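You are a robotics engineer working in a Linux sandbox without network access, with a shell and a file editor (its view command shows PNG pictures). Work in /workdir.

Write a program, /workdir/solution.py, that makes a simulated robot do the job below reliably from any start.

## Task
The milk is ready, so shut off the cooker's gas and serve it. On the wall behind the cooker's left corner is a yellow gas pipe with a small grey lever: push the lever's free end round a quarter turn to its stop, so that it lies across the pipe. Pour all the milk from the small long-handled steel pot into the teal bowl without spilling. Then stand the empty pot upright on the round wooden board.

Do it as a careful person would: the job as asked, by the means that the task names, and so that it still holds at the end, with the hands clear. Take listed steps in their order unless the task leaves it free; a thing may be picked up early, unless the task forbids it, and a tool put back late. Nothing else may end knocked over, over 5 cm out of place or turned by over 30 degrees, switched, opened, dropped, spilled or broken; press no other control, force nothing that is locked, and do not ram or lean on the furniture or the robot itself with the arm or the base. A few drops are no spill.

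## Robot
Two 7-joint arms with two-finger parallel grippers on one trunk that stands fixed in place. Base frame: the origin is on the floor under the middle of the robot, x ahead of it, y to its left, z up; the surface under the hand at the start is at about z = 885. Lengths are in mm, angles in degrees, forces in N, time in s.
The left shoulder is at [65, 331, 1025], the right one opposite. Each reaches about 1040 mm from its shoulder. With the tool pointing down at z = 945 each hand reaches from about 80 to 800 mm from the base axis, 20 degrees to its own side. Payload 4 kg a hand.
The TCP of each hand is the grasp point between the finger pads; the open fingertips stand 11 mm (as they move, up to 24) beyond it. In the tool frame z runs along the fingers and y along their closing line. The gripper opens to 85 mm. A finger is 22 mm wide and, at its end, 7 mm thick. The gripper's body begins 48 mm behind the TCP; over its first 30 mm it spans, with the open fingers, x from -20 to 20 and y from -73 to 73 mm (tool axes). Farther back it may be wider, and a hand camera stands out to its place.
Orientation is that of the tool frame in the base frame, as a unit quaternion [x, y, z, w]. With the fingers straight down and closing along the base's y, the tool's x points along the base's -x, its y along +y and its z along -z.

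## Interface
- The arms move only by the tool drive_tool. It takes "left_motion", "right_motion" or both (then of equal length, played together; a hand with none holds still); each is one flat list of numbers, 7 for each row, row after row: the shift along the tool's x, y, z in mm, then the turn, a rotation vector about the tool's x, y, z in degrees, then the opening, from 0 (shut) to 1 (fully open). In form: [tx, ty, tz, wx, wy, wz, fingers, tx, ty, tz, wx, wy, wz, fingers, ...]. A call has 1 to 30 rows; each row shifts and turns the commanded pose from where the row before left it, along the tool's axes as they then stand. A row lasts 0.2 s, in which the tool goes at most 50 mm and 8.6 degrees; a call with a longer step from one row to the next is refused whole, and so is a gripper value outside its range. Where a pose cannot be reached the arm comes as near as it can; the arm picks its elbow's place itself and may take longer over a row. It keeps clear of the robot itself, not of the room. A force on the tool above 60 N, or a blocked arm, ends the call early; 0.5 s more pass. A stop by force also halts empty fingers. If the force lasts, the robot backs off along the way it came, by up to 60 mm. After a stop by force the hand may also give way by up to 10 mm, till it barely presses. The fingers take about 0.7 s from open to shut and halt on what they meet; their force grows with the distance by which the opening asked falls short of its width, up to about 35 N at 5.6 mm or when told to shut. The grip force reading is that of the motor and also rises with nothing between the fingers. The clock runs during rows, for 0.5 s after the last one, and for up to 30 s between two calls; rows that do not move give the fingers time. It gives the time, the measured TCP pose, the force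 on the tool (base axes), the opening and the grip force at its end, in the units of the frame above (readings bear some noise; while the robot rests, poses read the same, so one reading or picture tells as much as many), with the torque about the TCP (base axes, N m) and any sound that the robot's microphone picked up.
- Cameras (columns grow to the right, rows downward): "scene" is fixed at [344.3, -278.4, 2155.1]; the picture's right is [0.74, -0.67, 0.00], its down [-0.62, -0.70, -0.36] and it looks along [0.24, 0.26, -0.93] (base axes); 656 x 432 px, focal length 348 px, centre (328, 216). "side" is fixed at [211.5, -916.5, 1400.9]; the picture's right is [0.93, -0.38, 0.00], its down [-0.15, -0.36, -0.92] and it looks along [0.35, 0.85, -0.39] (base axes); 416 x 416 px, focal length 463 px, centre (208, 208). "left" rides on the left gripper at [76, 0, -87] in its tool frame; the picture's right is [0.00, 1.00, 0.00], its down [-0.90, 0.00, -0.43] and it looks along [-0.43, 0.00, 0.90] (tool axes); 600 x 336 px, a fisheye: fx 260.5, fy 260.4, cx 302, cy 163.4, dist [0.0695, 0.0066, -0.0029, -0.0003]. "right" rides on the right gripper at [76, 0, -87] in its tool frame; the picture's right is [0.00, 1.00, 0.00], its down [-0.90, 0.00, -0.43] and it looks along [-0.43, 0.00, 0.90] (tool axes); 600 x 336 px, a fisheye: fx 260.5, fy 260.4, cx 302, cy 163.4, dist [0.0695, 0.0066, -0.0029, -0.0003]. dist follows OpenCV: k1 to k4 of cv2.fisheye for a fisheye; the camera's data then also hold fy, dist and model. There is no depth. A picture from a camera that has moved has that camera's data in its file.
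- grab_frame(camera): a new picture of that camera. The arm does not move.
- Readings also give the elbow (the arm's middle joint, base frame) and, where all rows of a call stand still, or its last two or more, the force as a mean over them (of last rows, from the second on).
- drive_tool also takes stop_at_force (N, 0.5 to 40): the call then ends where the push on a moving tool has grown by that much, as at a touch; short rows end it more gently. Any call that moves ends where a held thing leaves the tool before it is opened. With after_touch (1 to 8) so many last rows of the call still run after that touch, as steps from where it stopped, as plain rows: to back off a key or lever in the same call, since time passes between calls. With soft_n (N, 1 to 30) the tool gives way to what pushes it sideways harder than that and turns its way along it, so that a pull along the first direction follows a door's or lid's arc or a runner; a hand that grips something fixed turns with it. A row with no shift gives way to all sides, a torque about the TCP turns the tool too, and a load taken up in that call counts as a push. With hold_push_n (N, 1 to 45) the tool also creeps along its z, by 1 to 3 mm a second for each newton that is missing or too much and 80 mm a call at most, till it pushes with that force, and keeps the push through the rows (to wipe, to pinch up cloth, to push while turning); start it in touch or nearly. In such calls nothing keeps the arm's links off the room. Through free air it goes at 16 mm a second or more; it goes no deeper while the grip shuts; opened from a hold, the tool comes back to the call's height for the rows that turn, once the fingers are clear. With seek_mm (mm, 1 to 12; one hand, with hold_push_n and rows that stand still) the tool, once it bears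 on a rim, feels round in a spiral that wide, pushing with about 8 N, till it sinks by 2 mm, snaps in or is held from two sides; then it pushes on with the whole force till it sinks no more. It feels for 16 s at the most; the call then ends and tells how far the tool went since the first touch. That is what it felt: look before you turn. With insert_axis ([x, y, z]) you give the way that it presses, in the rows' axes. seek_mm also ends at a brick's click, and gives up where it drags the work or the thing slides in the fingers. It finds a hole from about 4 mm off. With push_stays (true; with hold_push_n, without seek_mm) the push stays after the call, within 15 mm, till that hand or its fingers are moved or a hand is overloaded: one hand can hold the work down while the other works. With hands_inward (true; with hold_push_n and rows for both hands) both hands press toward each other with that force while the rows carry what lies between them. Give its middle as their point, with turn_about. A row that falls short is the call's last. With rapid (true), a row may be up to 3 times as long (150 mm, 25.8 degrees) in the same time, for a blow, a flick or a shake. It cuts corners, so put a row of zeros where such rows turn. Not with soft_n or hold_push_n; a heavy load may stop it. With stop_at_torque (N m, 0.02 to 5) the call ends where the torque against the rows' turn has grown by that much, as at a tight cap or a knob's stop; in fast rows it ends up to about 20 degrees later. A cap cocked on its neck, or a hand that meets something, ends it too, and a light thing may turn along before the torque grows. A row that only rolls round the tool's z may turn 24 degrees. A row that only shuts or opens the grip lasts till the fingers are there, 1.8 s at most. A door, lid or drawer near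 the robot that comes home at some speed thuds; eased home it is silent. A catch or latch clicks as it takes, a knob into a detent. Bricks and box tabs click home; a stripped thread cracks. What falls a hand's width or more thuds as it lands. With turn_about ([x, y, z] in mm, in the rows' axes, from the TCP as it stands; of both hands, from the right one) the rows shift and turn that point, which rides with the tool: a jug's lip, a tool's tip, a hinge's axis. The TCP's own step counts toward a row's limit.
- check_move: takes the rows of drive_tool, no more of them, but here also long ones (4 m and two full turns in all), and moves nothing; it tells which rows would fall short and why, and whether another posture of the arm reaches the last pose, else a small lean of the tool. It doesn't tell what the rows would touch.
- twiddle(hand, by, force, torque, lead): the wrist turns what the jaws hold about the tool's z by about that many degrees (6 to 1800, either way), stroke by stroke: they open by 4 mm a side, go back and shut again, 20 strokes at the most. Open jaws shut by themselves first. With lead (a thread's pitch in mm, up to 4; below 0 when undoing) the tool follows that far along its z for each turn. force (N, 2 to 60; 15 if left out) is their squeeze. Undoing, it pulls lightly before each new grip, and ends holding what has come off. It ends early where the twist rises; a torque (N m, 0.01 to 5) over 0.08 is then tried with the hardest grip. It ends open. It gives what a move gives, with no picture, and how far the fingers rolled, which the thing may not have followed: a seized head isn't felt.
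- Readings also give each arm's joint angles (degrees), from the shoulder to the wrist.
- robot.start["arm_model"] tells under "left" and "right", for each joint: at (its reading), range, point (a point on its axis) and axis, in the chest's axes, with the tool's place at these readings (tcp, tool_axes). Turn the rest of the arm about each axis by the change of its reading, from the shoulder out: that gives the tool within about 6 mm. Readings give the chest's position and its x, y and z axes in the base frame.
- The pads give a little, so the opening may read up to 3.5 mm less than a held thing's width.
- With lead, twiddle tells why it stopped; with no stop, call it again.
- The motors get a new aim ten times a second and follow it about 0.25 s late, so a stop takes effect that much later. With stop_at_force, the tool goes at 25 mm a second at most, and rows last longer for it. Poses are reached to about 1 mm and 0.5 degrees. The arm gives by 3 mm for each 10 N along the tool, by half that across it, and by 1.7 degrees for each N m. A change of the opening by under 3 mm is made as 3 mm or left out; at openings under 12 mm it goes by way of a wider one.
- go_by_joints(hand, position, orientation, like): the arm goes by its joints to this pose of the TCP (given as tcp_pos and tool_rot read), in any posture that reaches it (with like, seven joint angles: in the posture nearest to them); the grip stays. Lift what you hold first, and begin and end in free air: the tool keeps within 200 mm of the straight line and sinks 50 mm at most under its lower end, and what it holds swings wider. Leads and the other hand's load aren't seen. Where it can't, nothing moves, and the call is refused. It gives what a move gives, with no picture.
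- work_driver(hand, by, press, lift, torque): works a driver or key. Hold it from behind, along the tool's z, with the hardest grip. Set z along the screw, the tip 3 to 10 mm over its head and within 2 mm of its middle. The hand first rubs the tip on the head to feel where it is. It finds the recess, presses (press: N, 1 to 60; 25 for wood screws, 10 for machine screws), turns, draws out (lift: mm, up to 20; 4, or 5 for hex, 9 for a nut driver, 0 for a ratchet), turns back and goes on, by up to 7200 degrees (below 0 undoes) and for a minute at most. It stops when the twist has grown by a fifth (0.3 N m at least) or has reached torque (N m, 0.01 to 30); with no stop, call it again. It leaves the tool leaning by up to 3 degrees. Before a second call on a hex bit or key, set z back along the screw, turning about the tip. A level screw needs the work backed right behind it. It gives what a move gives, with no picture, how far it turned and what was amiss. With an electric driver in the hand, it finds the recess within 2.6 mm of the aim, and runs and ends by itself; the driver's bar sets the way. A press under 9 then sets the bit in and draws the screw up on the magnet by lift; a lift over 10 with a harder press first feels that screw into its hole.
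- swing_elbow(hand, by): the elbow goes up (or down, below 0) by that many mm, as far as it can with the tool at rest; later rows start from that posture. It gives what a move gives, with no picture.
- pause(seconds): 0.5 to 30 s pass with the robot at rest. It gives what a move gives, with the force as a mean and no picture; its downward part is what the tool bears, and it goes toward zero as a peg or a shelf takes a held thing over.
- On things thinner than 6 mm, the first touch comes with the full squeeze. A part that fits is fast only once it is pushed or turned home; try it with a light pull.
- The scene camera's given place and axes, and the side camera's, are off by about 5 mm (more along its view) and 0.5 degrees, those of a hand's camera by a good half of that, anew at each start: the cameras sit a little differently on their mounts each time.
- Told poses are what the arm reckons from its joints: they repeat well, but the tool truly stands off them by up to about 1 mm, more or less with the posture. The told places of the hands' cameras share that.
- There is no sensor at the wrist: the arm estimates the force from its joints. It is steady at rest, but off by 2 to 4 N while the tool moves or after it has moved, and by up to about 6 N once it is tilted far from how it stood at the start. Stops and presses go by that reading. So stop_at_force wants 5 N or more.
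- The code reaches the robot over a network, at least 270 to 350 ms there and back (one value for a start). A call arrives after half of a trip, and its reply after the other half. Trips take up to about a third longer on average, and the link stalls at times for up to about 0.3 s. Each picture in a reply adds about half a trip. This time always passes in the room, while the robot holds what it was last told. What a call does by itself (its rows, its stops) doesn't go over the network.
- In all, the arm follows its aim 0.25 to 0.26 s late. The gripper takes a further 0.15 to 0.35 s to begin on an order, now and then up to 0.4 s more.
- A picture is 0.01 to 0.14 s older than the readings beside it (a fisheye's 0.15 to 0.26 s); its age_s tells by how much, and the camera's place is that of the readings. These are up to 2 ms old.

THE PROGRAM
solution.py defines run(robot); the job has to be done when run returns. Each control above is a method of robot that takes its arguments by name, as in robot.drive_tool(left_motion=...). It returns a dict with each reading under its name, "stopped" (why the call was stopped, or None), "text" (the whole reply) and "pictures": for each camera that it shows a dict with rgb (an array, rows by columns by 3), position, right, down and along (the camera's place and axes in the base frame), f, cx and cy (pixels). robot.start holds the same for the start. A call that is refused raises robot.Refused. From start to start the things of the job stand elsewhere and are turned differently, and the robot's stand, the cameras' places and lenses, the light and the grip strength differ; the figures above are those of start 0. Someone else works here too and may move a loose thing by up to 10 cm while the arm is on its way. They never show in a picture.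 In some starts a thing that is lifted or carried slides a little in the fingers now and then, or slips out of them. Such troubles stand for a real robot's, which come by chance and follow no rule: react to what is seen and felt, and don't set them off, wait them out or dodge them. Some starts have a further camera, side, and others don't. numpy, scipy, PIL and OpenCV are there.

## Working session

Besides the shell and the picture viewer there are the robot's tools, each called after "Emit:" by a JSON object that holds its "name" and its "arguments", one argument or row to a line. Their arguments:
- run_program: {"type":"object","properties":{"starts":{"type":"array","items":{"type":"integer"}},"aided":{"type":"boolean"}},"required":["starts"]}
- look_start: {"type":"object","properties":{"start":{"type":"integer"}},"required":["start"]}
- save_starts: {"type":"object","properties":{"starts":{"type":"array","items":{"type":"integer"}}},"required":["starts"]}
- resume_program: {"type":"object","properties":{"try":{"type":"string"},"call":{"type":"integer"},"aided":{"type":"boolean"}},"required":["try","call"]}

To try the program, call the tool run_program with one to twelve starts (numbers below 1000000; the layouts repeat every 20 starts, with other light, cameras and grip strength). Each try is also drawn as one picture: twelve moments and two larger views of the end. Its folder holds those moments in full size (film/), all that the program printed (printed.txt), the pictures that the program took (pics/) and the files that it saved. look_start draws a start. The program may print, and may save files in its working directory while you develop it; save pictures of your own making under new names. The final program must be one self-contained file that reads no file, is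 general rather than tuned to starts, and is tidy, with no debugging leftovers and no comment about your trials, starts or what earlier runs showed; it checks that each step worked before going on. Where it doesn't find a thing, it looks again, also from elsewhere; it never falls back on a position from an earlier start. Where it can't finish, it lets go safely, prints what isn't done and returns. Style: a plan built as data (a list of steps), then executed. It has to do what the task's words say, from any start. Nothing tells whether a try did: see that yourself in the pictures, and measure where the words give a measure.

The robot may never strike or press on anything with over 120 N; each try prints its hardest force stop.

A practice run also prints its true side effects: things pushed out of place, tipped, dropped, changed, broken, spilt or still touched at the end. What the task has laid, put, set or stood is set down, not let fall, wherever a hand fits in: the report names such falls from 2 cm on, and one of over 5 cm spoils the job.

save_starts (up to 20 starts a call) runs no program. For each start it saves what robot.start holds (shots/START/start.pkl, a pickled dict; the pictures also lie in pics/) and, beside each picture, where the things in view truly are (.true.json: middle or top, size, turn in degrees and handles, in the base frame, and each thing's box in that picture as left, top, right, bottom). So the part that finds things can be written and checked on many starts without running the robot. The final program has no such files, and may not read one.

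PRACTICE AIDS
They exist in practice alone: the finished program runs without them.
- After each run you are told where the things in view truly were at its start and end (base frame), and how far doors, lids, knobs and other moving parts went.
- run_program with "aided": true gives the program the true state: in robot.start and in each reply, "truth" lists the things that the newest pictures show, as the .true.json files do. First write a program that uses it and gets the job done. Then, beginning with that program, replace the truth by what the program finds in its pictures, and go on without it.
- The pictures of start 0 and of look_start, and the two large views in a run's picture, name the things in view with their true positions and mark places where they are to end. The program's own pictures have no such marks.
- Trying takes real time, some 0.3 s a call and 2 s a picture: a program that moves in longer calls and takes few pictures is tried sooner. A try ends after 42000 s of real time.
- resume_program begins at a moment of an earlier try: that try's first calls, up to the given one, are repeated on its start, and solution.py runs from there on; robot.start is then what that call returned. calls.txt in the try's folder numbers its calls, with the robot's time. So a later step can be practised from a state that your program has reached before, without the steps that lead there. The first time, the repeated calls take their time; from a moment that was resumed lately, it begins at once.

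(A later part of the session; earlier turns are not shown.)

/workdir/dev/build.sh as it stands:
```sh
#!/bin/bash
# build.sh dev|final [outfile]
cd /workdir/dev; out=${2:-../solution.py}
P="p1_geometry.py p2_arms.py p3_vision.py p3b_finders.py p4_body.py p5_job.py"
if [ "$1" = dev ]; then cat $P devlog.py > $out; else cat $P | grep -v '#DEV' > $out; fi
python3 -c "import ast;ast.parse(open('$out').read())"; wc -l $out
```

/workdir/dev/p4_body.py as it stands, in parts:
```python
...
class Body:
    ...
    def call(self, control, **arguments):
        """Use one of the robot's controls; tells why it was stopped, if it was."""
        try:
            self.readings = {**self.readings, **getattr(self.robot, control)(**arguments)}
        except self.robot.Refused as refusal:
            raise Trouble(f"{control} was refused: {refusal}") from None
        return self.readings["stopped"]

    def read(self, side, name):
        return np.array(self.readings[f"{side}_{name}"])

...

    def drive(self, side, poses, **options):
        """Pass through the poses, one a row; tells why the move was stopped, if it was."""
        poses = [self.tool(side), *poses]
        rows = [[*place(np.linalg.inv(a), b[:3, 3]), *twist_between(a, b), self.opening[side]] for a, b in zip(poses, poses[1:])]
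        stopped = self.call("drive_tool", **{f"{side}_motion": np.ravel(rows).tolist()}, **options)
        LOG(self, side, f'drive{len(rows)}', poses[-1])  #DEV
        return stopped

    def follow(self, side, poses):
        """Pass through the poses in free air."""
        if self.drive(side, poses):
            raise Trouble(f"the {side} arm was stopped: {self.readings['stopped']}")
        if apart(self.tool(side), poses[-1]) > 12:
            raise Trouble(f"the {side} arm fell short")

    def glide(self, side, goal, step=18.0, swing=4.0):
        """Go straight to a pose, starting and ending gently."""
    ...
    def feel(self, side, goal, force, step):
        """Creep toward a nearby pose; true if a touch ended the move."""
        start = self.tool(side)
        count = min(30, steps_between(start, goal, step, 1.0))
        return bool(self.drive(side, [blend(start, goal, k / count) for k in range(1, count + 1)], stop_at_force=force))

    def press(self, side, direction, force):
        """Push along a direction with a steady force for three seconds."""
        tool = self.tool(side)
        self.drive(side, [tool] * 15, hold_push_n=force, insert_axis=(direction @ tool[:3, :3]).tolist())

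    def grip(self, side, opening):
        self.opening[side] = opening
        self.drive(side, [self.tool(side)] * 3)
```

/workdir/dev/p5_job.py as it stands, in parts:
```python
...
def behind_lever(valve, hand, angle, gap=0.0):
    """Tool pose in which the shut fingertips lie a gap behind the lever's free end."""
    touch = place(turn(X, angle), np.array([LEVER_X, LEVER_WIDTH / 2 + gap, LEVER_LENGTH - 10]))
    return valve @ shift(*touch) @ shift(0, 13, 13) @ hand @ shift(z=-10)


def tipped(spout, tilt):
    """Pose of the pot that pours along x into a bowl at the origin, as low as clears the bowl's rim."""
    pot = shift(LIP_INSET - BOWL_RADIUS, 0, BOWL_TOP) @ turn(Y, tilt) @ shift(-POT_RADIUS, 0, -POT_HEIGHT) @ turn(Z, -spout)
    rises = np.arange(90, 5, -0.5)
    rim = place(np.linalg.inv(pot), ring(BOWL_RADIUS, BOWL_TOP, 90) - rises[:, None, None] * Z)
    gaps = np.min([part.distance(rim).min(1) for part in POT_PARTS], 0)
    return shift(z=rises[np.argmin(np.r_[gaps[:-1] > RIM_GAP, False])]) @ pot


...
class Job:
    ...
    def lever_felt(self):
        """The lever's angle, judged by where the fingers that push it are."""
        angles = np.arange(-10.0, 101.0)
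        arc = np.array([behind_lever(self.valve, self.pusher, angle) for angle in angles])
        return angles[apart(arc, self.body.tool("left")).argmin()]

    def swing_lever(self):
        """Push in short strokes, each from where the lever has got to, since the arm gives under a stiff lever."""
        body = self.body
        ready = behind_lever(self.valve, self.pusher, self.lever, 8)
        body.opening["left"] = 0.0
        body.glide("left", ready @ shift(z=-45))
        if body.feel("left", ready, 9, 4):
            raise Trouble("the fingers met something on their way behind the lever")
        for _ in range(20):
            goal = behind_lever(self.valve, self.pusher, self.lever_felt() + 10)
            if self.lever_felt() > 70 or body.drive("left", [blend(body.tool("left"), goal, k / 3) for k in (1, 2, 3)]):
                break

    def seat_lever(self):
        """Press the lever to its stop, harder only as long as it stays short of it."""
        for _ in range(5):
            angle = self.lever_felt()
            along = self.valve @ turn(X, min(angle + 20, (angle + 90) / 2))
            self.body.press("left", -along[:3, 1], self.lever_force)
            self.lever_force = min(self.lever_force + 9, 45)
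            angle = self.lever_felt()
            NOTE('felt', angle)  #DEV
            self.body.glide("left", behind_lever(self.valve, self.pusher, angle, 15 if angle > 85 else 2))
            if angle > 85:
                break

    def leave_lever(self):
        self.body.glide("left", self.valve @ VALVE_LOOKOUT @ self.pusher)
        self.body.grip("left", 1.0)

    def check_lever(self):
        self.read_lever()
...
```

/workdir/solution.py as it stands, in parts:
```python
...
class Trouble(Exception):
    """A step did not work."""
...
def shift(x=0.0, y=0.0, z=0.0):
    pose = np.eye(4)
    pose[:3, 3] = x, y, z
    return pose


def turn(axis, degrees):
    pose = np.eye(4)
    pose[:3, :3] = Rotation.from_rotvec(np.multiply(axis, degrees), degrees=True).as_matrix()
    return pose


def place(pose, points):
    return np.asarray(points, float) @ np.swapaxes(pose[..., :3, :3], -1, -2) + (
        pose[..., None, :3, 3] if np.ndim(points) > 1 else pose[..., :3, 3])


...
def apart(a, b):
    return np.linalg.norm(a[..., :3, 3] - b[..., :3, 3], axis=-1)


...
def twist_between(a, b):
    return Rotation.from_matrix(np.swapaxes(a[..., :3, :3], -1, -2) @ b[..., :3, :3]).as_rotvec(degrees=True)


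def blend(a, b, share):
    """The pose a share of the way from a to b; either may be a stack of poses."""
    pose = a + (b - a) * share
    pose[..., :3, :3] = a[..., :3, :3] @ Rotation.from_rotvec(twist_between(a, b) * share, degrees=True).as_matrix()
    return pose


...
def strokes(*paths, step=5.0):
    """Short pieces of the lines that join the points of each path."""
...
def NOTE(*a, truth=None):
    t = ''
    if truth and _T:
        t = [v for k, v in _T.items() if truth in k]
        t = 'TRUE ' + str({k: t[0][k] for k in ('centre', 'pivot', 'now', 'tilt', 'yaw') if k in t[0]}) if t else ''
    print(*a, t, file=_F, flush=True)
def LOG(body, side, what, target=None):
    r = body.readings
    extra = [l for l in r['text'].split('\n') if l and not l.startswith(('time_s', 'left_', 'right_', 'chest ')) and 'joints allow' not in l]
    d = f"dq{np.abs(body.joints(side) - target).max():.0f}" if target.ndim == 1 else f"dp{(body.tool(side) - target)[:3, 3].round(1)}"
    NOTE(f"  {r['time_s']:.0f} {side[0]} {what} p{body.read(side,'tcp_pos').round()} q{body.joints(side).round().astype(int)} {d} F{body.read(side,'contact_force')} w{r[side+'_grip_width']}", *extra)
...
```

Emit:
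{"name": "run_program", "arguments": {
  "starts": [37,33],
  "aided": true
}}

```text
start 37: the program ran to its end; ended at 226 s after 110 calls; force stops 0; side effects: none; picture: runs/020_start37/film.png
truly, at the start (base frame, mm): cooker gas valve middle [878.0, 560.0, 1035.0], turned to 90.0 degrees (shut 0.0, open 90.0); small pot middle [735.0, 10.0, 948.0], turned 0.0 degrees; bowl middle [461.0, -414.0, 922.0], turned 100.0 degrees; round serving board middle [696.0, -214.0, 898.0], turned 106.0 degrees; french door lever middle [270.0, 626.0, 930.0], turned to -0.0 degrees (shut 0.0, open 40.0); front right burner knob middle [340.0, -50.0, 815.0], turned to 0.0 degrees (shut 0.0, open 160.0); ignition button middle [347.0, 20.0, 815.0], slid to -0.0 (shut 0.0, open 4.0); right french door middle [544.0, 655.0, 972.0], turned to 96.0 degrees (shut 0.0, open 100.0); back right burner knob middle [340.0, 115.0, 815.0], turned to 0.0 degrees (shut 0.0, open 160.0)
truly, at the end (base frame, mm): cooker gas valve middle [878.0, 545.0, 1020.0], turned to -0.0 degrees (shut 0.0, open 90.0); small pot middle [698.0, -214.0, 939.0], turned -14.0 degrees; bowl middle [461.0, -414.0, 922.0], turned 100.0 degrees; round serving board middle [696.0, -214.0, 898.0], turned 106.0 degrees; oil bottle middle [780.0, -371.0, 1005.0], turned -90.0 degrees; right french door middle [544.0, 655.0, 972.0], turned to 96.0 degrees (shut 0.0, open 100.0); vinegar bottle middle [780.0, -441.0, 1000.0], turned -80.0 degrees; kettle lid middle [507.0, 293.0, 1022.0], turned 80.0 degrees; stove kettle middle [505.0, 280.0, 1002.0], turned 80.0 degrees; fig jam jar middle [800.0, -526.0, 947.0], turned -90.0 degrees; front right burner knob middle [340.0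, -50.0, 815.0], turned to 0.0 degrees (shut 0.0, open 160.0)
truly, parts that move: cooker gas valve turns from 0 (shut) to 90 (open) degrees: 90 at the start, -0 to 90 on the way, -0 at the end; french door lever turns from 0 (shut) to 40 (open) degrees: -0 at the start, -0 to -0 on the way, -0 at the end; front right burner knob turns from 0 (shut) to 160 (open) degrees: 0 at the start, 0 to 0 on the way, 0 at the end; ignition button slides from 0 (shut) to 4 (open) mm: -0 at the start, -0 to -0 on the way, -0 at the end; right french door turns from 0 (shut) to 100 (open) degrees: 96 at the start, 96 to 96 on the way, 96 at the end; back right burner knob turns from 0 (shut) to 160 (open) degrees: 0 at the start, 0 to 0 on the way, 0 at the end; back left burner knob turns from 0 (shut) to 160 (open) degrees: 0 at the start, 0 to 0 on the way, 0 at the end; detergent pump slides from 0 (shut) to 12 (open) mm: -0 at the start, -0 to -0 on the way, -0 at the end
done: find the cooker
  trouble: the left arm was stopped: stopped in row 3 (left hand): the arm was blocked (hand on something outside); the commanded pose is now the measured one
  trouble: the lever stands at 85 of 90 degrees
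done: shut the gas valve
done: pour the milk into the bowl
done: stand the pot on the board

start 33: the program ran to its end; ended at 168 s after 85 calls; force stops 0; side effects: none; picture: runs/020_start33/film.png
truly, at the start (base frame, mm): cooker gas valve middle [778.0, 460.0, 1035.0], turned to 90.0 degrees (shut 0.0, open 90.0); small pot middle [635.0, -90.0, 948.0], turned 0.0 degrees; bowl middle [274.0, -330.0, 922.0], turned -90.0 degrees; round serving board middle [462.0, -394.0, 898.0], turned 170.0 degrees; kettle lid middle [407.0, 193.0, 1022.0], turned 80.0 degrees; stove kettle middle [405.0, 180.0, 1002.0], turned 80.0 degrees; front left burner knob middle [240.0, 180.0, 815.0], turned to 0.0 degrees (shut 0.0, open 160.0); back left burner knob middle [240.0, 110.0, 815.0], turned to 0.0 degrees (shut 0.0, open 160.0); front right burner knob middle [240.0, -150.0, 815.0], turned to 0.0 degrees (shut 0.0, open 160.0); ignition button middle [246.0, -80.0, 815.0], slid to -0.0 (shut 0.0, open 4.0); oven knob middle [240.0, 265.0, 815.0], turned to 0.0 degrees (shut 0.0, open 210.0); back right burner knob middle [240.0, 15.0, 815.0], turned to 0.0 degrees (shut 0.0, open 160.0)
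truly, at the end (base frame, mm): cooker gas valve middle [778.0, 445.0, 1020.0], turned to -0.0 degrees (shut 0.0, open 90.0); small pot middle [467.0, -398.0, 939.0], turned -15.0 degrees; bowl middle [274.0, -330.0, 922.0], turned -90.0 degrees; round serving board middle [462.0, -394.0, 898.0], turned 170.0 degrees; oil bottle middle [604.0, -440.0, 1005.0], turned -90.0 degrees; vinegar bottle middle [604.0, -510.0, 1000.0], turned -80.0 degrees; right french door middle [444.0, 555.0, 972.0], turned to 96.0 degrees (shut 0.0, open 100.0); fig jam jar middle [624.0, -595.0, 947.0], turned -90.0 degrees; front right burner knob middle [240.0, -150.0, 815.0], turned to 0.0 degrees (shut 0.0, open 160.0); kettle lid middle [407.0, 193.0, 1022.0], turned 80.0 degrees; pudding box middle [499.0, -675.0, 945.0], turned -80.0 degrees; stove kettle middle [405.0, 180.0, 1002.0], turned 80.0 degrees; small basket middle [474.0, -685.0, 933.0], turned -90.0 degrees; hand cream tube middle [449.0, -695.0, 965.0], turned -90.0 degrees; ignition button middle [246.0, -80.0, 815.0], slid to -0.0 (shut 0.0, open 4.0); detergent pump middle [394.0, -722.0, 1220.0], slid to -0.0 (shut 0.0, open 12.0)
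truly, parts that move: cooker gas valve turns from 0 (shut) to 90 (open) degrees: 90 at the start, -0 to 90 on the way, -0 at the end; front left burner knob turns from 0 (shut) to 160 (open) degrees: 0 at the start, 0 to 0 on the way, 0 at the end; back left burner knob turns from 0 (shut) to 160 (open) degrees: 0 at the start, 0 to 0 on the way, 0 at the end; front right burner knob turns from 0 (shut) to 160 (open) degrees: 0 at the start, 0 to 0 on the way, 0 at the end; ignition button slides from 0 (shut) to 4 (open) mm: -0 at the start, -0 to -0 on the way, -0 at the end; oven knob turns from 0 (shut) to 210 (open) degrees: 0 at the start, 0 to 0 on the way, 0 at the end; back right burner knob turns from 0 (shut) to 160 (open) degrees: 0 at the start, 0 to 0 on the way, 0 at the end; right french door turns from 0 (shut) to 100 (open) degrees: 96 at the start, 96 to 96 on the way, 96 at the end
done: find the cooker
done: shut the gas valve
done: pour the milk into the bowl
done: stand the pot on the board
```

```bash
cd /workdir; for n in 37 33; do awk '/>> read_lever/{f=1} />> take_pot/{exit} f' runs/020_start$n/log.txt | cut -c1-250 | sed 's/stops so far: [0-9]*//'; echo; done
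```

```text
>> read_lever 
  look left 2 
valve [ 894.2  559.1 1020.2] 0.0 TRUE {'centre': [878.0, 560.0, 1035.0], 'pivot': [896.0, 560.0, 1020.0], 'now': 90.0}
>> swing_lever 
  31 l drive6 p[ 825.  570. 1113.] q[ -4  35  20  78 -33   8  22] dp[-0.1  0.4 -0.6] F[0.2 0.  1.2] w0.0 
  34 l drive12 p[ 862.  585. 1093.] q[ -5  41  20  70 -33  10  21] dp[-0.7  0.7  0. ] F[-1.  -0.6  1.4] w0.0 
  36 l drive3 p[ 862.  580. 1093.] q[ -4  41  22  70 -33  10  19] dp[-0.5  4.5 -0.4] F[-0.5  3.8  0.4] w0.0 
  37 l drive3 p[ 860.  579. 1093.] q[ -3  41  23  71 -33   9  19] dp[-1.9  8.7 -0. ] F[ 1.1 10.9 -0.3] w0.0 
  39 l drive3 p[ 860.  579. 1093.] q[ -4  41  22  71 -33  10  19] dp[-2.2  9.5 -0. ] F[ 0.3 18.5 -0.9] w0.0 
  40 l drive3 p[ 860.  575. 1094.] q[ -2  41  24  71 -33  10  18] dp[-2.3  5.6  0.5] F[-1.5 23.  -1.1] w0.0 
  42 l drive3 p[ 860.  565. 1094.] q[ -2  40  22  72 -32   9  19] dp[-2.3 -0.2  0.6] F[-5.2 22.6 -1.3] w0.0 
  43 l drive3 p[ 860.  558. 1093.] q[  0  40  25  72 -33  10  17] dp[-2.1  1.9  0.9] F[-9.2 22.1  0.2] w0.0 
  44 l drive3 p[ 873.  512. 1090.] q[  3  41  24  72 -33  10  16] dp[ 11.  -36.7   0.9] F[-0.2 -3.9  1.3] w0.0 
  46 l drive3 p[ 872.  516. 1090.] q[  3  41  23  75 -33   3  16] dp[ 9.9 -6.1 22.5] F[18.8 -8.6 19.3] w0.0 
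  48 l drive3 p[ 872.  516. 1090.] q[  4  41  25  74 -32   4  16] dp[10.1 -6.7 21.2] F[ 2.1 -0.7  2.2] w0.0  stopped in row 3 (left hand): the arm was blocked (hand on something outside); the commanded pose is now the measured one 
>> seat_lever 
  52 l drive15 p[ 875.  508. 1082.] q[  5  42  23  76 -32  -1  15] dp[ 3.2 -8.9 -7.8] F[ 6.8  0.5 19.8] w0.0  
felt 61.0 
  54 l drive3 p[ 876.  508. 1083.] q[  5  42  25  74 -32   5  15] dp[ 13.8 -17.2  10.3] F[ 2.7 -1.5  2. ] w0.0  stopped in row 3 (left hand): the arm was blocked (hand on something outside); the commanded pose is now the measured one 
TROUBLE the left arm was stopped: stopped in row 3 (left hand): the arm was blocked (hand on something outside); the commanded pose is now the measured one 
>> recover_left 
  56 l drive7 p[ 784.  534. 1056.] q[ -4  32  12  93 -27  -7  18] dp[-0.6 -0.7  0.4] F[-0.6 -1.9  1.3] w0.0  
  58 l drive3 p[ 783.  534. 1055.] q[ -4  32  12  93 -28  -7  18] dp[-0.1  0.5 -0.2] F[ 0.  -0.7  1.4] w85.3  
>> face_valve 
>> read_lever 
  look left 3 
valve [ 893.6  559.3 1020.7] 29.5 TRUE {'centre': [878.0, 552.0, 1033.0], 'pivot': [896.0, 560.0, 1020.0], 'now': 59.5}
>> swing_lever 
  61 l drive6 p[ 824.  540. 1115.] q[  2  34  25  79 -29   8  16] dp[ 0.  -0.4  0. ] F[-0.2  0.   0.7] w0.0  
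  64 l drive12 p[ 862.  556. 1093.] q[ -1  40  24  72 -30  10  15] dp[ 0.7  0.6 -0.3] F[-0.6 -0.8  0.6] w0.0  
  65 l drive3 p[ 861.  546. 1090.] q[  1  40  24  73 -30   7  15] dp[-0.1 -0.9  0.5] F[1.5 0.2 0.1] w0.0  
  67 l drive3 p[ 860.  546. 1088.] q[  3  41  26  74 -30   8  13] dp[-1.2  8.   4.2] F[2.  6.1 3.3] w0.0  
  68 l drive3 p[ 860.  546. 1088.] q[  2  41  25  74 -30   8  14] dp[-1.2  8.8  4.6] F[ 1.8 14.1  6.7] w0.0  
  70 l drive3 p[ 860.  545. 1088.] q[  2  41  26  74 -30   7  13] dp[-1.2  8.5  4.5] F[ 0.9 20.2  9.7] w0.0  
  71 l drive3 p[ 860.  539. 1085.] q[  2  41  25  74 -30   7  13] dp[-1.   2.1  1.3] F[ 2.4 20.8 10.9] w0.0  
  73 l drive3 p[ 860.  532. 1080.] q[  4  41  26  75 -30   6  13] dp[-0.9  0.2  0.7] F[-1.5 21.5 11.1] w0.0  
  74 l drive3 p[ 861.  526. 1076.] q[  4  41  26  75 -30   6  12] dp[-0.1  0.2  3.7] F[1.6 0.3 2.2] w0.0  stopped in row 3 (left hand): the arm was blocked (hand on something outside); the commanded pose is now the measured one 
>> seat_lever 
  79 l drive15 p[ 861.  526. 1074.] q[  3  41  23  78 -30  -1  12] dp[ 0.  -0.2 -2.7] F[ 0.4 -0.8  2.9] w0.0  stopped in row 15 (left hand): the arm was blocked (hand on something outside); the commanded pose is now the measured one 
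felt 58.0 
  80 l drive2 p[ 862.  527. 1074.] q[  4  41  26  75 -29   6  12] dp[ 0.2 -0.2 -0.9] F[1.4 0.2 2. ] w0.0  
  84 l drive15 p[ 863.  523. 1066.] q[  3  42  22  80 -29  -4  12] dp[ 1.2 -3.7 -7.8] F[-0.3 -0.4  2.6] w0.0  stopped in row 15 (left hand): the arm was blocked (hand on something outside); the commanded pose is now the measured one 
felt 66.0 
  86 l drive3 p[ 862.  524. 1069.] q[  4  41  26  75 -29   6  12] dp[ 1.1  1.5 -0.4] F[2.4 3.3 1.3] w0.0  
  90 l drive15 p[ 865.  515. 1047.] q[  3  43  21  80 -28  -7  11] dp[  3.1  -9.1 -21.3] F[ 1.  -1.4  2.9] w0.0  stopped in row 15 (left hand): the arm was blocked (hand on something outside); the commanded pose is now the measured one
felt 88.0 
  92 l drive3 p[ 861.  516. 1062.] q[  5  42  26  76 -29   5  11] dp[ 0.2  1.4 -0.6] F[-0.8 -0.6 -1.4] w0.0  
>> leave_lever 
  94 l drive6 p[ 783.  534. 1056.] q[ -4  32  13  93 -24  -7  14] dp[-0.3 -0.6  0.1] F[ 0.9 -0.6  1.3] w0.0  
  96 l drive3 p[ 783.  534. 1055.] q[ -4  32  13  93 -24  -7  14] dp[ 0.2 -0.1 -0.5] F[ 1.  -0.6  1.4] w85.3  
>> check_lever 
  look left 4 
valve [ 894.1  559.5 1020.2] 85.0 TRUE {'centre': [878.0, 545.0, 1021.0], 'pivot': [896.0, 560.0, 1020.0], 'now': 3.3}
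TROUBLE the lever stands at 85 of 90 degrees 
>> recover_left 
>> face_valve 
>> read_lever 
  look left 5 
valve [ 893.9  559.3 1020.4] 85.0 TRUE {'centre': [878.0, 545.0, 1021.0], 'pivot': [896.0, 560.0, 1020.0], 'now': 3.3}
>> swing_lever 
  99 l drive5 p[ 824.  501. 1080.] q[  8  36  27  84 -29   2  12] dp[-0.1 -0.2  0.6] F[-0.4 -0.6  0.8] w0.0  
  102 l drive12 p[ 862.  516. 1058.] q[  4  42  25  77 -29   3  12] dp[0.2 0.4 0.1] F[-0.3 -0.3  0.5] w0.0  
>> seat_lever 
  107 l drive15 p[ 868.  514. 1044.] q[  2  43  18  81 -27 -10  11] dp[  6.   -2.4 -14.1] F[ 0.1 -0.6  1.8] w0.0  stopped in row 15 (left hand): the arm was blocked (hand on something outside); the commanded pose is now the measured on
felt 91.0 
  108 l drive3 p[ 861.  514. 1058.] q[  6  42  26  77 -30   4  11] dp[-0.1  0.2 -1.2] F[ 1.8 -0.1 -0.2] w0.0  
>> leave_lever 
  110 l drive6 p[ 784.  535. 1055.] q[ -4  32  13  94 -24  -8  14] dp[-0.  -0.1 -0.6] F[0.  0.  1.1] w0.0  
  112 l drive3 p[ 784.  535. 1055.] q[ -4  32  13  93 -24  -7  14] dp[0.3 0.2 0.2] F[ 0.  -0.2  1.5] w84.8  
>> check_lever 
  look left 6 
valve [ 894.1  559.5 1020.2] 89.0 TRUE {'centre': [878.0, 545.0, 1020.0], 'pivot': [896.0, 560.0, 1020.0], 'now': -0.0}

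>> read_lever 
  look left 2 
valve [ 797.5  459.3 1020.2] 0.5 TRUE {'centre': [778.0, 460.0, 1035.0], 'pivot': [796.0, 460.0, 1020.0], 'now': 90.0}
>> swing_lever 
  22 l drive6 p[ 728.  469. 1115.] q[ 23  23  40 101 -26   0  10] dp[-0.6  0.4  0.7] F[ 1.8 -0.5 -1.7] w0.0 
  25 l drive12 p[ 765.  484. 1093.] q[ 14  28  31  96 -25  -2   9] dp[-0.1  0.6  0. ] F[ 0.9 -0.4  0.4] w0.0 
  27 l drive3 p[ 765.  478. 1094.] q[ 17  28  34  96 -26  -1   8] dp[-0.1  4.3  1.3] F[2.4 5.6 0.6] w0.0 
  28 l drive3 p[ 764.  477. 1095.] q[ 19  29  36  96 -27  -1   8] dp[-0.9  9.2  2. ] F[ 3.8 13.   1. ] w0.0 
  30 l drive3 p[ 765.  473. 1096.] q[ 19  29  36  96 -27   0   8] dp[-0.7  5.6  2.4] F[ 3.8 19.4  4.2] w0.0 
  31 l drive3 p[ 765.  463. 1096.] q[ 20  28  36  97 -27  -2   8] dp[-0.5 -0.2  2.7] F[ 0.2 17.8  5.5] w0.0 
  32 l drive3 p[ 764.  452. 1094.] q[ 23  29  39  97 -27   0   7] dp[-0.8 -1.4  2.4] F[ 0.4 16.6 10.2] w0.0 
  34 l drive3 p[ 765.  442. 1090.] q[ 25  30  40  97 -28  -1   6] dp[-0.8 -1.5  2.4] F[-2.9 15.3 12.2] w0.0 
  35 l drive3 p[ 765.  433. 1085.] q[ 27  30  41  98 -29  -2   6] dp[-0.6 -2.8  2.4] F[-6.5 11.4 14.6] w0.0 
  36 l drive3 p[ 767.  425. 1076.] q[ 27  31  40  98 -29  -3   6] dp[ 1.4 -2.9  1.3] F[-3.1  8.9 17.9] w0.0 
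  38 l drive3 p[ 767.  420. 1071.] q[ 30  32  42  99 -30  -4   5] dp[ 1.8 -1.7  4.2] F[-0.4  7.2 21.3] w0.0 
  39 l drive3 p[ 768.  415. 1063.] q[ 30  33  42  99 -30  -4   4] dp[ 2.3 -3.5  2.1] F[ 4.2  4.4 23.8] w0.0 
>> seat_lever 
  43 l drive15 p[ 768.  415. 1062.] q[ 30  33  42  99 -30  -4   4] dp[ 0.1 -0.2 -0.4] F[ 6.2  3.8 19.6] w0.0 
felt 73.0 
  44 l drive2 p[ 768.  415. 1062.] q[ 29  33  41  99 -30  -4   5] dp[ 2.4 -4.2 -0.3] F[ 8.7  0.6 18.6] w0.0 
  48 l drive15 p[ 768.  410. 1051.] q[ 28  33  39 100 -30  -8   4] dp[  0.1  -4.7 -11.2] F[ 8.2  0.  26.8] w0.0 
felt 85.0 
  49 l drive2 p[ 768.  410. 1051.] q[ 28  33  40 100 -30  -6   4] dp[ 2.7 -5.  -0.7] F[11.7 -5.9 25.4] w0.0 
  54 l drive15 p[ 769.  409. 1045.] q[ 27  34  37 101 -29 -10   4] dp[ 0.7 -1.1 -6.3] F[1.2 0.2 1.1] w0.0  stopped in row 15 (left hand): the arm was blocked (hand on something outside); the commanded pose is now the measured one 
felt 91.0 
  55 l drive2 p[ 765.  415. 1058.] q[ 30  33  42  99 -30  -4   4] dp[-0.1  1.1 -0.6] F[1.3 0.4 0.4] w0.0  
>> leave_lever 
  57 l drive6 p[ 687.  434. 1055.] q[ 28  23  38 114 -25 -13   6] dp[-0.3  0.2 -0.3] F[ 4.2  0.3 -1.1] w0.0  
  59 l drive3 p[ 688.  434. 1055.] q[ 28  23  38 114 -25 -13   6] dp[ 0.5 -0.2  0. ] F[ 3.8  0.1 -1.1] w84.8  
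>> check_lever 
  look left 3 
valve [ 797.5  459.5 1020.1] 91.5 TRUE {'centre': [778.0, 445.0, 1020.0], 'pivot': [796.0, 460.0, 1020.0], 'now': -0.0}
```

```bash
cd /workdir/dev; python3 - <<'EOF'
p=open('p4_body.py').read()
old=p[p.index("    def drive(self"):p.index("    def follow(self")]
new='''    def drive(self, side, poses, start=None, **options):
        """Pass through the poses, one a row; tells why the move was stopped, if it was.

        The rows count from the arm's last aim: where the hand lags behind that, give it as the start."""
        poses = [self.tool(side) if start is None else start, *poses]
        rows = [[*place(np.linalg.inv(a), b[:3, 3]), *twist_between(a, b), self.opening[side]] for a, b in zip(poses, poses[1:])]
        stopped = self.call("drive_tool", **{f"{side}_motion": np.ravel(rows).tolist()}, **options)
        LOG(self, side, f'drive{len(rows)}', poses[-1])  #DEV
        return stopped

'''
p=p.replace(old,new)
old=p[p.index("    def press(self"):p.index("    def grip(self")]
new='''    def press(self, side, direction, force):
        """Push along a direction with a steady force for five seconds."""
        tool = self.tool(side)
        self.drive(side, [tool] * 25, hold_push_n=force, insert_axis=(direction @ tool[:3, :3]).tolist())

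    def back_off(self, side, goal):
        """Leave a push for a nearby pose; the first moves may only take up what the arm has given."""
        for _ in range(5):
            self.drive(side, [blend(self.tool(side), goal, k / 4) for k in (1, 2, 3, 4)])
            if apart(self.tool(side), goal) < 3:
                return
        raise Trouble(f"the {side} hand does not come free")

'''
p=p.replace(old,new)
open('p4_body.py','w').write(p)
p=open('p5_job.py').read()
old=p[p.index("    def swing_lever(self):"):p.index("    def leave_lever(self):")]
new='''    def swing_lever(self):
        """Push in short strokes. The arm gives, mostly across the tool, so its aim has to lead the fingers."""
        body, fingers = self.body, self.pusher[:3, 2]
        aim = behind_lever(self.valve, self.pusher, self.lever, 8)
        body.opening["left"] = 0.0
        body.glide("left", aim @ shift(z=-45))
        if body.feel("left", aim, 9, 4):
            raise Trouble("the fingers met something on their way behind the lever")
        for _ in range(16):
            angle, last = self.lever_felt(), aim
            if angle > 70:
                break
            onward = lever_way(self.valve, angle + 10)
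            give = onward - 0.75 * fingers * (fingers @ onward)
            lag = max(0, (last - body.tool("left"))[:3, 3] @ onward / (give @ onward))
            aim = shift(*give * lag) @ behind_lever(self.valve, self.pusher, angle + 10)
            if body.drive("left", [blend(last, aim, k / 3) for k in (1, 2, 3)], start=last):
                break

    def seat_lever(self):
        """Press the lever to its stop, harder only as long as it stays short of it."""
        for _ in range(5):
            angle = self.lever_felt()
            self.body.press("left", lever_way(self.valve, min(angle + 20, (angle + 90) / 2)), self.lever_force)
            angle, self.lever_force = self.lever_felt(), min(self.lever_force + 9, 45)
            NOTE('felt', angle)  #DEV
            self.body.back_off("left", behind_lever(self.valve, self.pusher, angle, 12))
            if angle > 86:
                break

'''
p=p.replace(old,new)
p=p.replace('''def tipped(spout, tilt):''','''def lever_way(valve, angle):
    """The direction in which the lever's free end moves at an angle."""
    return -(valve @ turn(X, angle))[:3, 1]


def tipped(spout, tilt):''')
open('p5_job.py','w').write(p)
EOF
./build.sh dev; echo "PLAN[2:]=[]" >> ../solution.py
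```

```text
1118 ../solution.py
```

Emit:
{"name": "run_program", "arguments": {
  "starts": [37,13],
  "aided": true
}}

```text
start 37: the program ran to its end; ended at 89 s after 41 calls; force stops 0; side effects: none; picture: runs/021_start37/film.png
truly, at the start (base frame, mm): cooker gas valve middle [878.0, 560.0, 1035.0], turned to 90.0 degrees (shut 0.0, open 90.0); small pot middle [735.0, 10.0, 948.0], turned 0.0 degrees; bowl middle [461.0, -414.0, 922.0], turned 100.0 degrees; round serving board middle [696.0, -214.0, 898.0], turned 106.0 degrees; french door lever middle [270.0, 626.0, 930.0], turned to -0.0 degrees (shut 0.0, open 40.0); front right burner knob middle [340.0, -50.0, 815.0], turned to 0.0 degrees (shut 0.0, open 160.0); ignition button middle [347.0, 20.0, 815.0], slid to -0.0 (shut 0.0, open 4.0); right french door middle [544.0, 655.0, 972.0], turned to 96.0 degrees (shut 0.0, open 100.0); back right burner knob middle [340.0, 115.0, 815.0], turned to 0.0 degrees (shut 0.0, open 160.0)
truly, at the end (base frame, mm): cooker gas valve middle [878.0, 545.0, 1020.0], turned to 0.0 degrees (shut 0.0, open 90.0); small pot middle [735.0, 10.0, 948.0], turned 0.0 degrees; bowl middle [461.0, -414.0, 922.0], turned 100.0 degrees; round serving board middle [696.0, -214.0, 898.0], turned 106.0 degrees; right french door middle [544.0, 655.0, 972.0], turned to 96.0 degrees (shut 0.0, open 100.0); kettle lid middle [507.0, 293.0, 1022.0], turned 80.0 degrees; stove kettle middle [505.0, 280.0, 1002.0], turned 80.0 degrees; front right burner knob middle [340.0, -50.0, 815.0], turned to 0.0 degrees (shut 0.0, open 160.0); ignition button middle [347.0, 20.0, 815.0], slid to -0.0 (shut 0.0, open 4.0); back right burner knob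 middle [340.0, 115.0, 815.0], turned to 0.0 degrees (shut 0.0, open 160.0)
truly, parts that move: cooker gas valve turns from 0 (shut) to 90 (open) degrees: 90 at the start, -0 to 90 on the way, 0 at the end; french door lever turns from 0 (shut) to 40 (open) degrees: -0 at the start, -0 to -0 on the way, -0 at the end; front right burner knob turns from 0 (shut) to 160 (open) degrees: 0 at the start, 0 to 0 on the way, 0 at the end; ignition button slides from 0 (shut) to 4 (open) mm: -0 at the start, -0 to -0 on the way, -0 at the end; right french door turns from 0 (shut) to 100 (open) degrees: 96 at the start, 96 to 96 on the way, 96 at the end; back right burner knob turns from 0 (shut) to 160 (open) degrees: 0 at the start, 0 to 0 on the way, 0 at the end
done: find the cooker
done: shut the gas valve

start 13: the program ran to its end; ended at 130 s after 60 calls; force stops 0; side effects: none; picture: runs/021_start13/film.png
truly, at the start (base frame, mm): cooker gas valve middle [778.0, 460.0, 1035.0], turned to 90.0 degrees (shut 0.0, open 90.0); small pot middle [635.0, -90.0, 948.0], turned 0.0 degrees; bowl middle [274.0, -330.0, 922.0], turned -90.0 degrees; round serving board middle [462.0, -394.0, 898.0], turned 170.0 degrees; kettle lid middle [407.0, 193.0, 1022.0], turned 80.0 degrees; stove kettle middle [405.0, 180.0, 1002.0], turned 80.0 degrees; front left burner knob middle [240.0, 180.0, 815.0], turned to 0.0 degrees (shut 0.0, open 160.0); back left burner knob middle [240.0, 110.0, 815.0], turned to 0.0 degrees (shut 0.0, open 160.0); ignition button middle [246.0, -80.0, 815.0], slid to -0.0 (shut 0.0, open 4.0); front right burner knob middle [240.0, -150.0, 815.0], turned to 0.0 degrees (shut 0.0, open 160.0); oven knob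 middle [240.0, 265.0, 815.0], turned to 0.0 degrees (shut 0.0, open 210.0); back right burner knob middle [240.0, 15.0, 815.0], turned to 0.0 degrees (shut 0.0, open 160.0)
truly, at the end (base frame, mm): cooker gas valve middle [778.0, 445.0, 1020.0], turned to 1.7 degrees (shut 0.0, open 90.0); small pot middle [635.0, -90.0, 948.0], turned 0.0 degrees; bowl middle [274.0, -330.0, 922.0], turned -90.0 degrees; round serving board middle [462.0, -394.0, 898.0], turned 170.0 degrees; right french door middle [444.0, 555.0, 972.0], turned to 96.0 degrees (shut 0.0, open 100.0); kettle lid middle [407.0, 193.0, 1022.0], turned 80.0 degrees; stove kettle middle [405.0, 180.0, 1002.0], turned 80.0 degrees; ignition button middle [246.0, -80.0, 815.0], slid to -0.0 (shut 0.0, open 4.0); front right burner knob middle [240.0, -150.0, 815.0], turned to 0.0 degrees (shut 0.0, open 160.0); back right burner knob middle [240.0, 15.0, 815.0], turned to 0.0 degrees (shut 0.0, open 160.0)
truly, parts that move: cooker gas valve turns from 0 (shut) to 90 (open) degrees: 90 at the start, 1.7 to 90 on the way, 1.7 at the end; front left burner knob turns from 0 (shut) to 160 (open) degrees: 0 at the start, 0 to 0 on the way, 0 at the end; back left burner knob turns from 0 (shut) to 160 (open) degrees: 0 at the start, 0 to 0 on the way, 0 at the end; ignition button slides from 0 (shut) to 4 (open) mm: -0 at the start, -0 to -0 on the way, -0 at the end; front right burner knob turns from 0 (shut) to 160 (open) degrees: 0 at the start, 0 to 0 on the way, 0 at the end; oven knob turns from 0 (shut) to 210 (open) degrees: 0 at the start, 0 to 0 on the way, 0 at the end; back right burner knob turns from 0 (shut) to 160 (open) degrees: 0 at the start, 0 to 0 on the way, 0 at the end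; right french door turns from 0 (shut) to 100 (open) degrees: 96 at the start, 96 to 96 on the way, 96 at the end
done: find the cooker
  trouble: the lever stands at 84 of 90 degrees
done: shut the gas valve
```

```bash
cd /workdir; for n in 37 13; do awk '/>> read_lever/{f=1} />> take_pot/{exit} f' runs/021_start$n/log.txt | cut -c1-200 | sed 's/stops so far: [0-9]*//; s/q\[[^]]*\]//'; echo; done
```

```text
>> read_lever 
  look left 2 
valve [ 894.4  558.9 1020.6] 0.0 TRUE {'centre': [878.0, 560.0, 1035.0], 'pivot': [896.0, 560.0, 1020.0], 'now': 90.0}
>> swing_lever 
  30 l drive6 p[ 826.  568. 1115.]  dp[ 0.3 -0.7  0.3] F[-0.4 -0.8  0.7] w0.0 
  33 l drive12 p[ 862.  585. 1092.]  dp[-0.1  1.4 -1.4] F[ 0.3 -0.4  0.3] w0.0 
  34 l drive3 p[ 862.  580. 1093.]  dp[-0.7  5.3 -0.4] F[-1.3  3.   0.4] w0.0 
  36 l drive3 p[ 861.  579. 1093.]  dp[-1.8 14.6  0.2] F[ 1.  10.4  0.7] w0.0 
  37 l drive3 p[ 860.  579. 1093.]  dp[-4.3 23.1  2.5] F[ 0.8 18.4  0.2] w0.0 
  38 l drive3 p[ 860.  576. 1093.]  dp[-6.  29.6  4.9] F[-0.8 22.4  2.9] w0.0 
  40 l drive3 p[ 860.  567. 1093.]  dp[-7.  29.7  7.7] F[-2.8 22.7  6.1] w0.0 
  41 l drive3 p[ 860.  558. 1092.]  dp[-5.3 29.  11.2] F[-1.8 21.9  8.5] w0.0 
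  43 l drive3 p[ 860.  549. 1089.]  dp[-3.7 26.4 14.4] F[ 0.3 21.4 10.5] w0.0 
  44 l drive3 p[ 860.  540. 1085.]  dp[-1.4 23.6 17.9] F[ 3.  18.9 13. ] w0.0 
  46 l drive3 p[ 860.  534. 1081.]  dp[ 0.2 22.1 22.4] F[ 6.6 17.6 16.9] w0.0 
  47 l drive3 p[ 860.  528. 1076.]  dp[ 1.5 20.  25.7] F[ 8.5 15.  20.3] w0.0 
  49 l drive3 p[ 860.  524. 1072.]  dp[ 3.5 18.5 30.9] F[1.8 1.2 1.5] w0.0  stopped in row 3 (left hand): the arm was blocked (hand on something outside); 
>> seat_lever 
  55 l drive25 p[ 859.  523. 1071.]  dp[-0.3 -0.7 -1.2] F[-0.9  4.2 19.3] w0.0  
felt 61.0 
  56 l drive4 p[ 864.  526. 1071.]  dp[  1.6  -3.7 -10.7] F[ 0.8  1.4 13.3] w0.0  
  58 l drive4 p[ 863.  526. 1071.]  dp[  1.4  -3.5 -10.7] F[ 3.9 -0.9  4.9] w0.0  
  60 l drive4 p[ 860.  531. 1079.]  dp[-1.6  0.7 -2.4] F[1.2 0.2 0.1] w0.0  
  66 l drive25 p[ 859.  528. 1070.]  dp[-1.3 -2.9 -9.5] F[-1.3  0.5  3.1] w0.0  stopped in row 25 (left hand): the arm was blocked (hand on something outsi
felt 60.0 
  68 l drive4 p[ 863.  530. 1081.]  dp[ 0.9 -1.  -1.4] F[0.2 0.4 0.7] w0.0  
  74 l drive25 p[ 865.  516. 1052.]  dp[  2.4 -13.3 -28.9] F[-0.2 -0.8  1. ] w0.0  stopped in row 25 (left hand): the arm was blocked (hand on something ou
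felt 83.0 
  76 l drive4 p[ 862.  516. 1064.]  dp[ 0.1 -0.7 -0.4] F[-0.1 -1.8  0.1] w0.0  
  82 l drive25 p[ 868.  513. 1044.]  dp[  6.   -3.1 -19.6] F[-0.1 -0.7  2.7] w0.0  stopped in row 25 (left hand): the arm was blocked (hand on something ou
felt 92.0 
  84 l drive4 p[ 862.  513. 1055.]  dp[-0.4 -0.1 -0.7] F[-0.6 -0.2 -0.1] w0.0  
>> leave_lever 
  86 l drive6 p[ 785.  536. 1056.]  dp[0.7 1.2 0.4] F[-0.7  1.1  0.3] w0.0  
  88 l drive3 p[ 785.  536. 1056.]  dp[ 0.3  0.  -0.3] F[-0.9  0.7 -0.2] w85.3  
>> check_lever 
  look left 3 
valve [ 894.3  559.6 1020.2] 89.0 TRUE {'centre': [878.0, 545.0, 1020.0], 'pivot': [896.0, 560.0, 1020.0], 'now': 0.0}

>> read_lever 
  look left 2 
valve [ 796.8  458.9 1019.6] 0.0 TRUE {'centre': [778.0, 460.0, 1035.0], 'pivot': [796.0, 460.0, 1020.0], 'now': 90.0}
>> swing_lever 
  23 l drive6 p[ 727.  469. 1114.]  dp[-0.4  0.4  0.4] F[-0.4  0.6  4.3] w0.0 
  27 l drive12 p[ 766.  484. 1093.]  dp[1.  0.5 0.5] F[0.1 1.8 4.7] w0.0 
  28 l drive3 p[ 765.  478. 1094.]  dp[0.  5.3 1.1] F[0.4 7.7 4.5] w0.0 
  30 l drive3 p[ 765.  478. 1094.]  dp[-1.  14.3  3. ] F[ 0.1 14.6  6.5] w0.0 
  31 l drive3 p[ 764.  478. 1094.]  dp[-2.7 23.9  5.3] F[ 0.3 23.8  6.9] w0.0 
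  33 l drive3 p[ 764.  471. 1095.]  dp[-4.5 27.1  8.2] F[-6.  26.3 11.5] w0.0 
  34 l drive3 p[ 764.  461. 1094.]  dp[-3.9 26.1 11.8] F[-6.5 24.6 15.8] w0.0 
  36 l drive3 p[ 764.  450. 1092.]  dp[-2.  23.5 15.2] F[-4.9 23.  19.4] w0.0 
  37 l drive3 p[ 765.  440. 1088.]  dp[ 0.2 20.5 18. ] F[-2.8 19.5 23. ] w0.0 
  38 l drive3 p[ 764.  432. 1083.]  dp[ 1.7 18.4 22. ] F[-0.1 18.2 26.1] w0.0 
  40 l drive3 p[ 764.  424. 1076.]  dp[ 3.3 14.8 24.2] F[ 2.1 13.7 29.3] w0.0 
  41 l drive3 p[ 764.  419. 1070.]  dp[ 4.8 12.6 29.8] F[ 3.2 11.9 33.8] w0.0 
  43 l drive3 p[ 764.  413. 1062.]  dp[ 7.   8.8 31.2] F[ 7.3  9.5 35.7] w0.0 
>> seat_lever 
  49 l drive25 p[ 764.  413. 1062.]  dp[0.5 0.  0.2] F[ 9.   7.8 18.2] w0.0 
felt 73.0 
  50 l drive4 p[ 763.  414. 1063.]  dp[-1.3 -7.2 -8.3] F[7.8 0.7 9.8] w0.0 
  52 l drive4 p[ 761.  423. 1065.]  dp[-3.7  1.2 -6.5] F[-0.4  1.1  3.6] w0.0 
  54 l drive4 p[ 765.  422. 1072.]  dp[0.2 0.2 0.7] F[-1.5  2.3  4.1] w0.0 
  60 l drive25 p[ 766.  418. 1059.]  dp[  1.3  -3.3 -13.2] F[-3.6  5.5 28. ] w0.0 
felt 74.0 
  61 l drive4 p[ 767.  419. 1060.]  dp[  2.7  -2.4 -11.1] F[ 4.8  4.5 15.4] w0.0 
  63 l drive4 p[ 763.  418. 1062.]  dp[-1.7 -2.7 -8.6] F[3.2 2.2 6.3] w0.0 
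  65 l drive4 p[ 763.  420. 1070.]  dp[-1.9 -0.6 -1.1] F[-0.2  0.4  3.6] w0.0 
  71 l drive25 p[ 764.  419. 1059.]  dp[  1.1  -1.5 -10.5] F[-4.3  6.2 37.3] w0.0 
felt 74.0 
  72 l drive4 p[ 766.  419. 1060.]  dp[  1.   -1.8 -10.5] F[-2.1  5.3 24.4] w0.0 
  74 l drive4 p[ 766.  419. 1060.]  dp[  0.9  -1.7 -10.6] F[ 2.7  4.9 13.1] w0.0 
  76 l drive4 p[ 763.  417. 1062.]  dp[-1.3 -4.2 -8.8] F[2.1 2.6 4.1] w0.0 
  77 l drive4 p[ 764.  421. 1071.]  dp[-0.7 -0.2  0.6] F[0.1 0.5 3.2] w0.0 
  83 l drive25 p[ 768.  416. 1052.]  dp[  3.8  -5.2 -19.8] F[-3.8  7.1 44.6] w0.0 
felt 82.0 
  85 l drive4 p[ 769.  416. 1052.]  dp[  4.2  -0.7 -11.8] F[ 8.3  6.5 29. ] w0.0 
  86 l drive4 p[ 767.  415. 1053.]  dp[  2.5  -1.6 -10.7] F[17.3  6.8 16.4] w0.0 
  88 l drive4 p[ 759.  413. 1057.]  dp[-6.  -3.8 -7. ] F[ 6.4  2.5 10.1] w0.0 
  90 l drive4 p[ 763.  415. 1057.]  dp[-1.5 -1.7 -6.5] F[0.7 0.4 4.5] w0.0 
  92 l drive4 p[ 764.  416. 1064.]  dp[-0.9 -0.3  0.6] F[1.  1.5 4.1] w0.0 
  98 l drive25 p[ 768.  414. 1049.]  dp[  4.2  -2.  -15.7] F[-3.7  3.6 44.2] w0.0 
felt 85.0 
  99 l drive4 p[ 769.  415. 1049.]  dp[  4.7  -0.7 -11.8] F[ 8.8  4.1 29.6] w0.0 
  101 l drive4 p[ 767.  414. 1051.]  dp[  2.7  -1.7 -10.4] F[17.9  5.4 16.4] w0.0 
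  102 l drive4 p[ 758.  413. 1054.]  dp[-6.8 -2.5 -7.1] F[ 5.1  0.7 12.2] w0.0 
  104 l drive4 p[ 762.  414. 1054.]  dp[-2.4 -1.5 -7.4] F[-0.8  0.6  5.5] w0.0 
  106 l drive4 p[ 764.  416. 1062.]  dp[-0.2  0.1  1. ] F[-0.1  0.8  3.8] w0.0 
>> leave_lever 
  108 l drive6 p[ 686.  434. 1055.]  dp[-0.3  0.5  0.3] F[1.6 0.  3.9] w0.0 
  110 l drive3 p[ 686.  434. 1055.]  dp[-0.1 -0.5 -0.2] F[0.1 1.2 4.3] w84.8 
>> check_lever 
  look left 3 
valve [ 796.9  458.9 1019.9] 84.5 TRUE {'centre': [778.0, 445.0, 1022.0], 'pivot': [796.0, 460.0, 1020.0], 'now': 6.0}
TROUBLE the lever stands at 84 of 90 degrees 
>> recover_left 
>> face_valve 
>> read_lever 
  look left 4 
valve [ 796.6  458.9 1020. ] 84.0 TRUE {'centre': [778.0, 445.0, 1022.0], 'pivot': [796.0, 460.0, 1020.0], 'now': 6.0}
>> swing_lever 
  114 l drive5 p[ 728.  401. 1079.]  dp[ 0.2  0.3 -0.1] F[0.8 1.5 4.5] w0.0 
  117 l drive12 p[ 764.  415. 1058.]  dp[-0.3 -0.4 -0.4] F[0.  1.2 5.3] w0.0 
>> seat_lever 
  124 l drive25 p[ 770.  414. 1045.]  dp[  5.9  -1.  -13.1] F[-0.3  0.9  7.2] w0.0  stopped in row 25 (left hand): the arm was blocked (hand on something o
felt 90.0 
  125 l drive4 p[ 764.  414. 1056.]  dp[-0.4  0.2 -0.5] F[0.4 2.1 5. ] w0.0  
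>> leave_lever 
  127 l drive6 p[ 686.  434. 1055.]  dp[-0.3 -0.4  0.1] F[2.3 1.1 4.6] w0.0  
  130 l drive3 p[ 687.  434. 1054.]  dp[ 0.6  0.2 -0.7] F[0.3 1.5 4.1] w85.1  
>> check_lever 
  look left 5 
valve [ 797.1  459.1 1019.8] 89.0 TRUE {'centre': [778.0, 445.0, 1020.0], 'pivot': [796.0, 460.0, 1020.0], 'now': 1.7}
```

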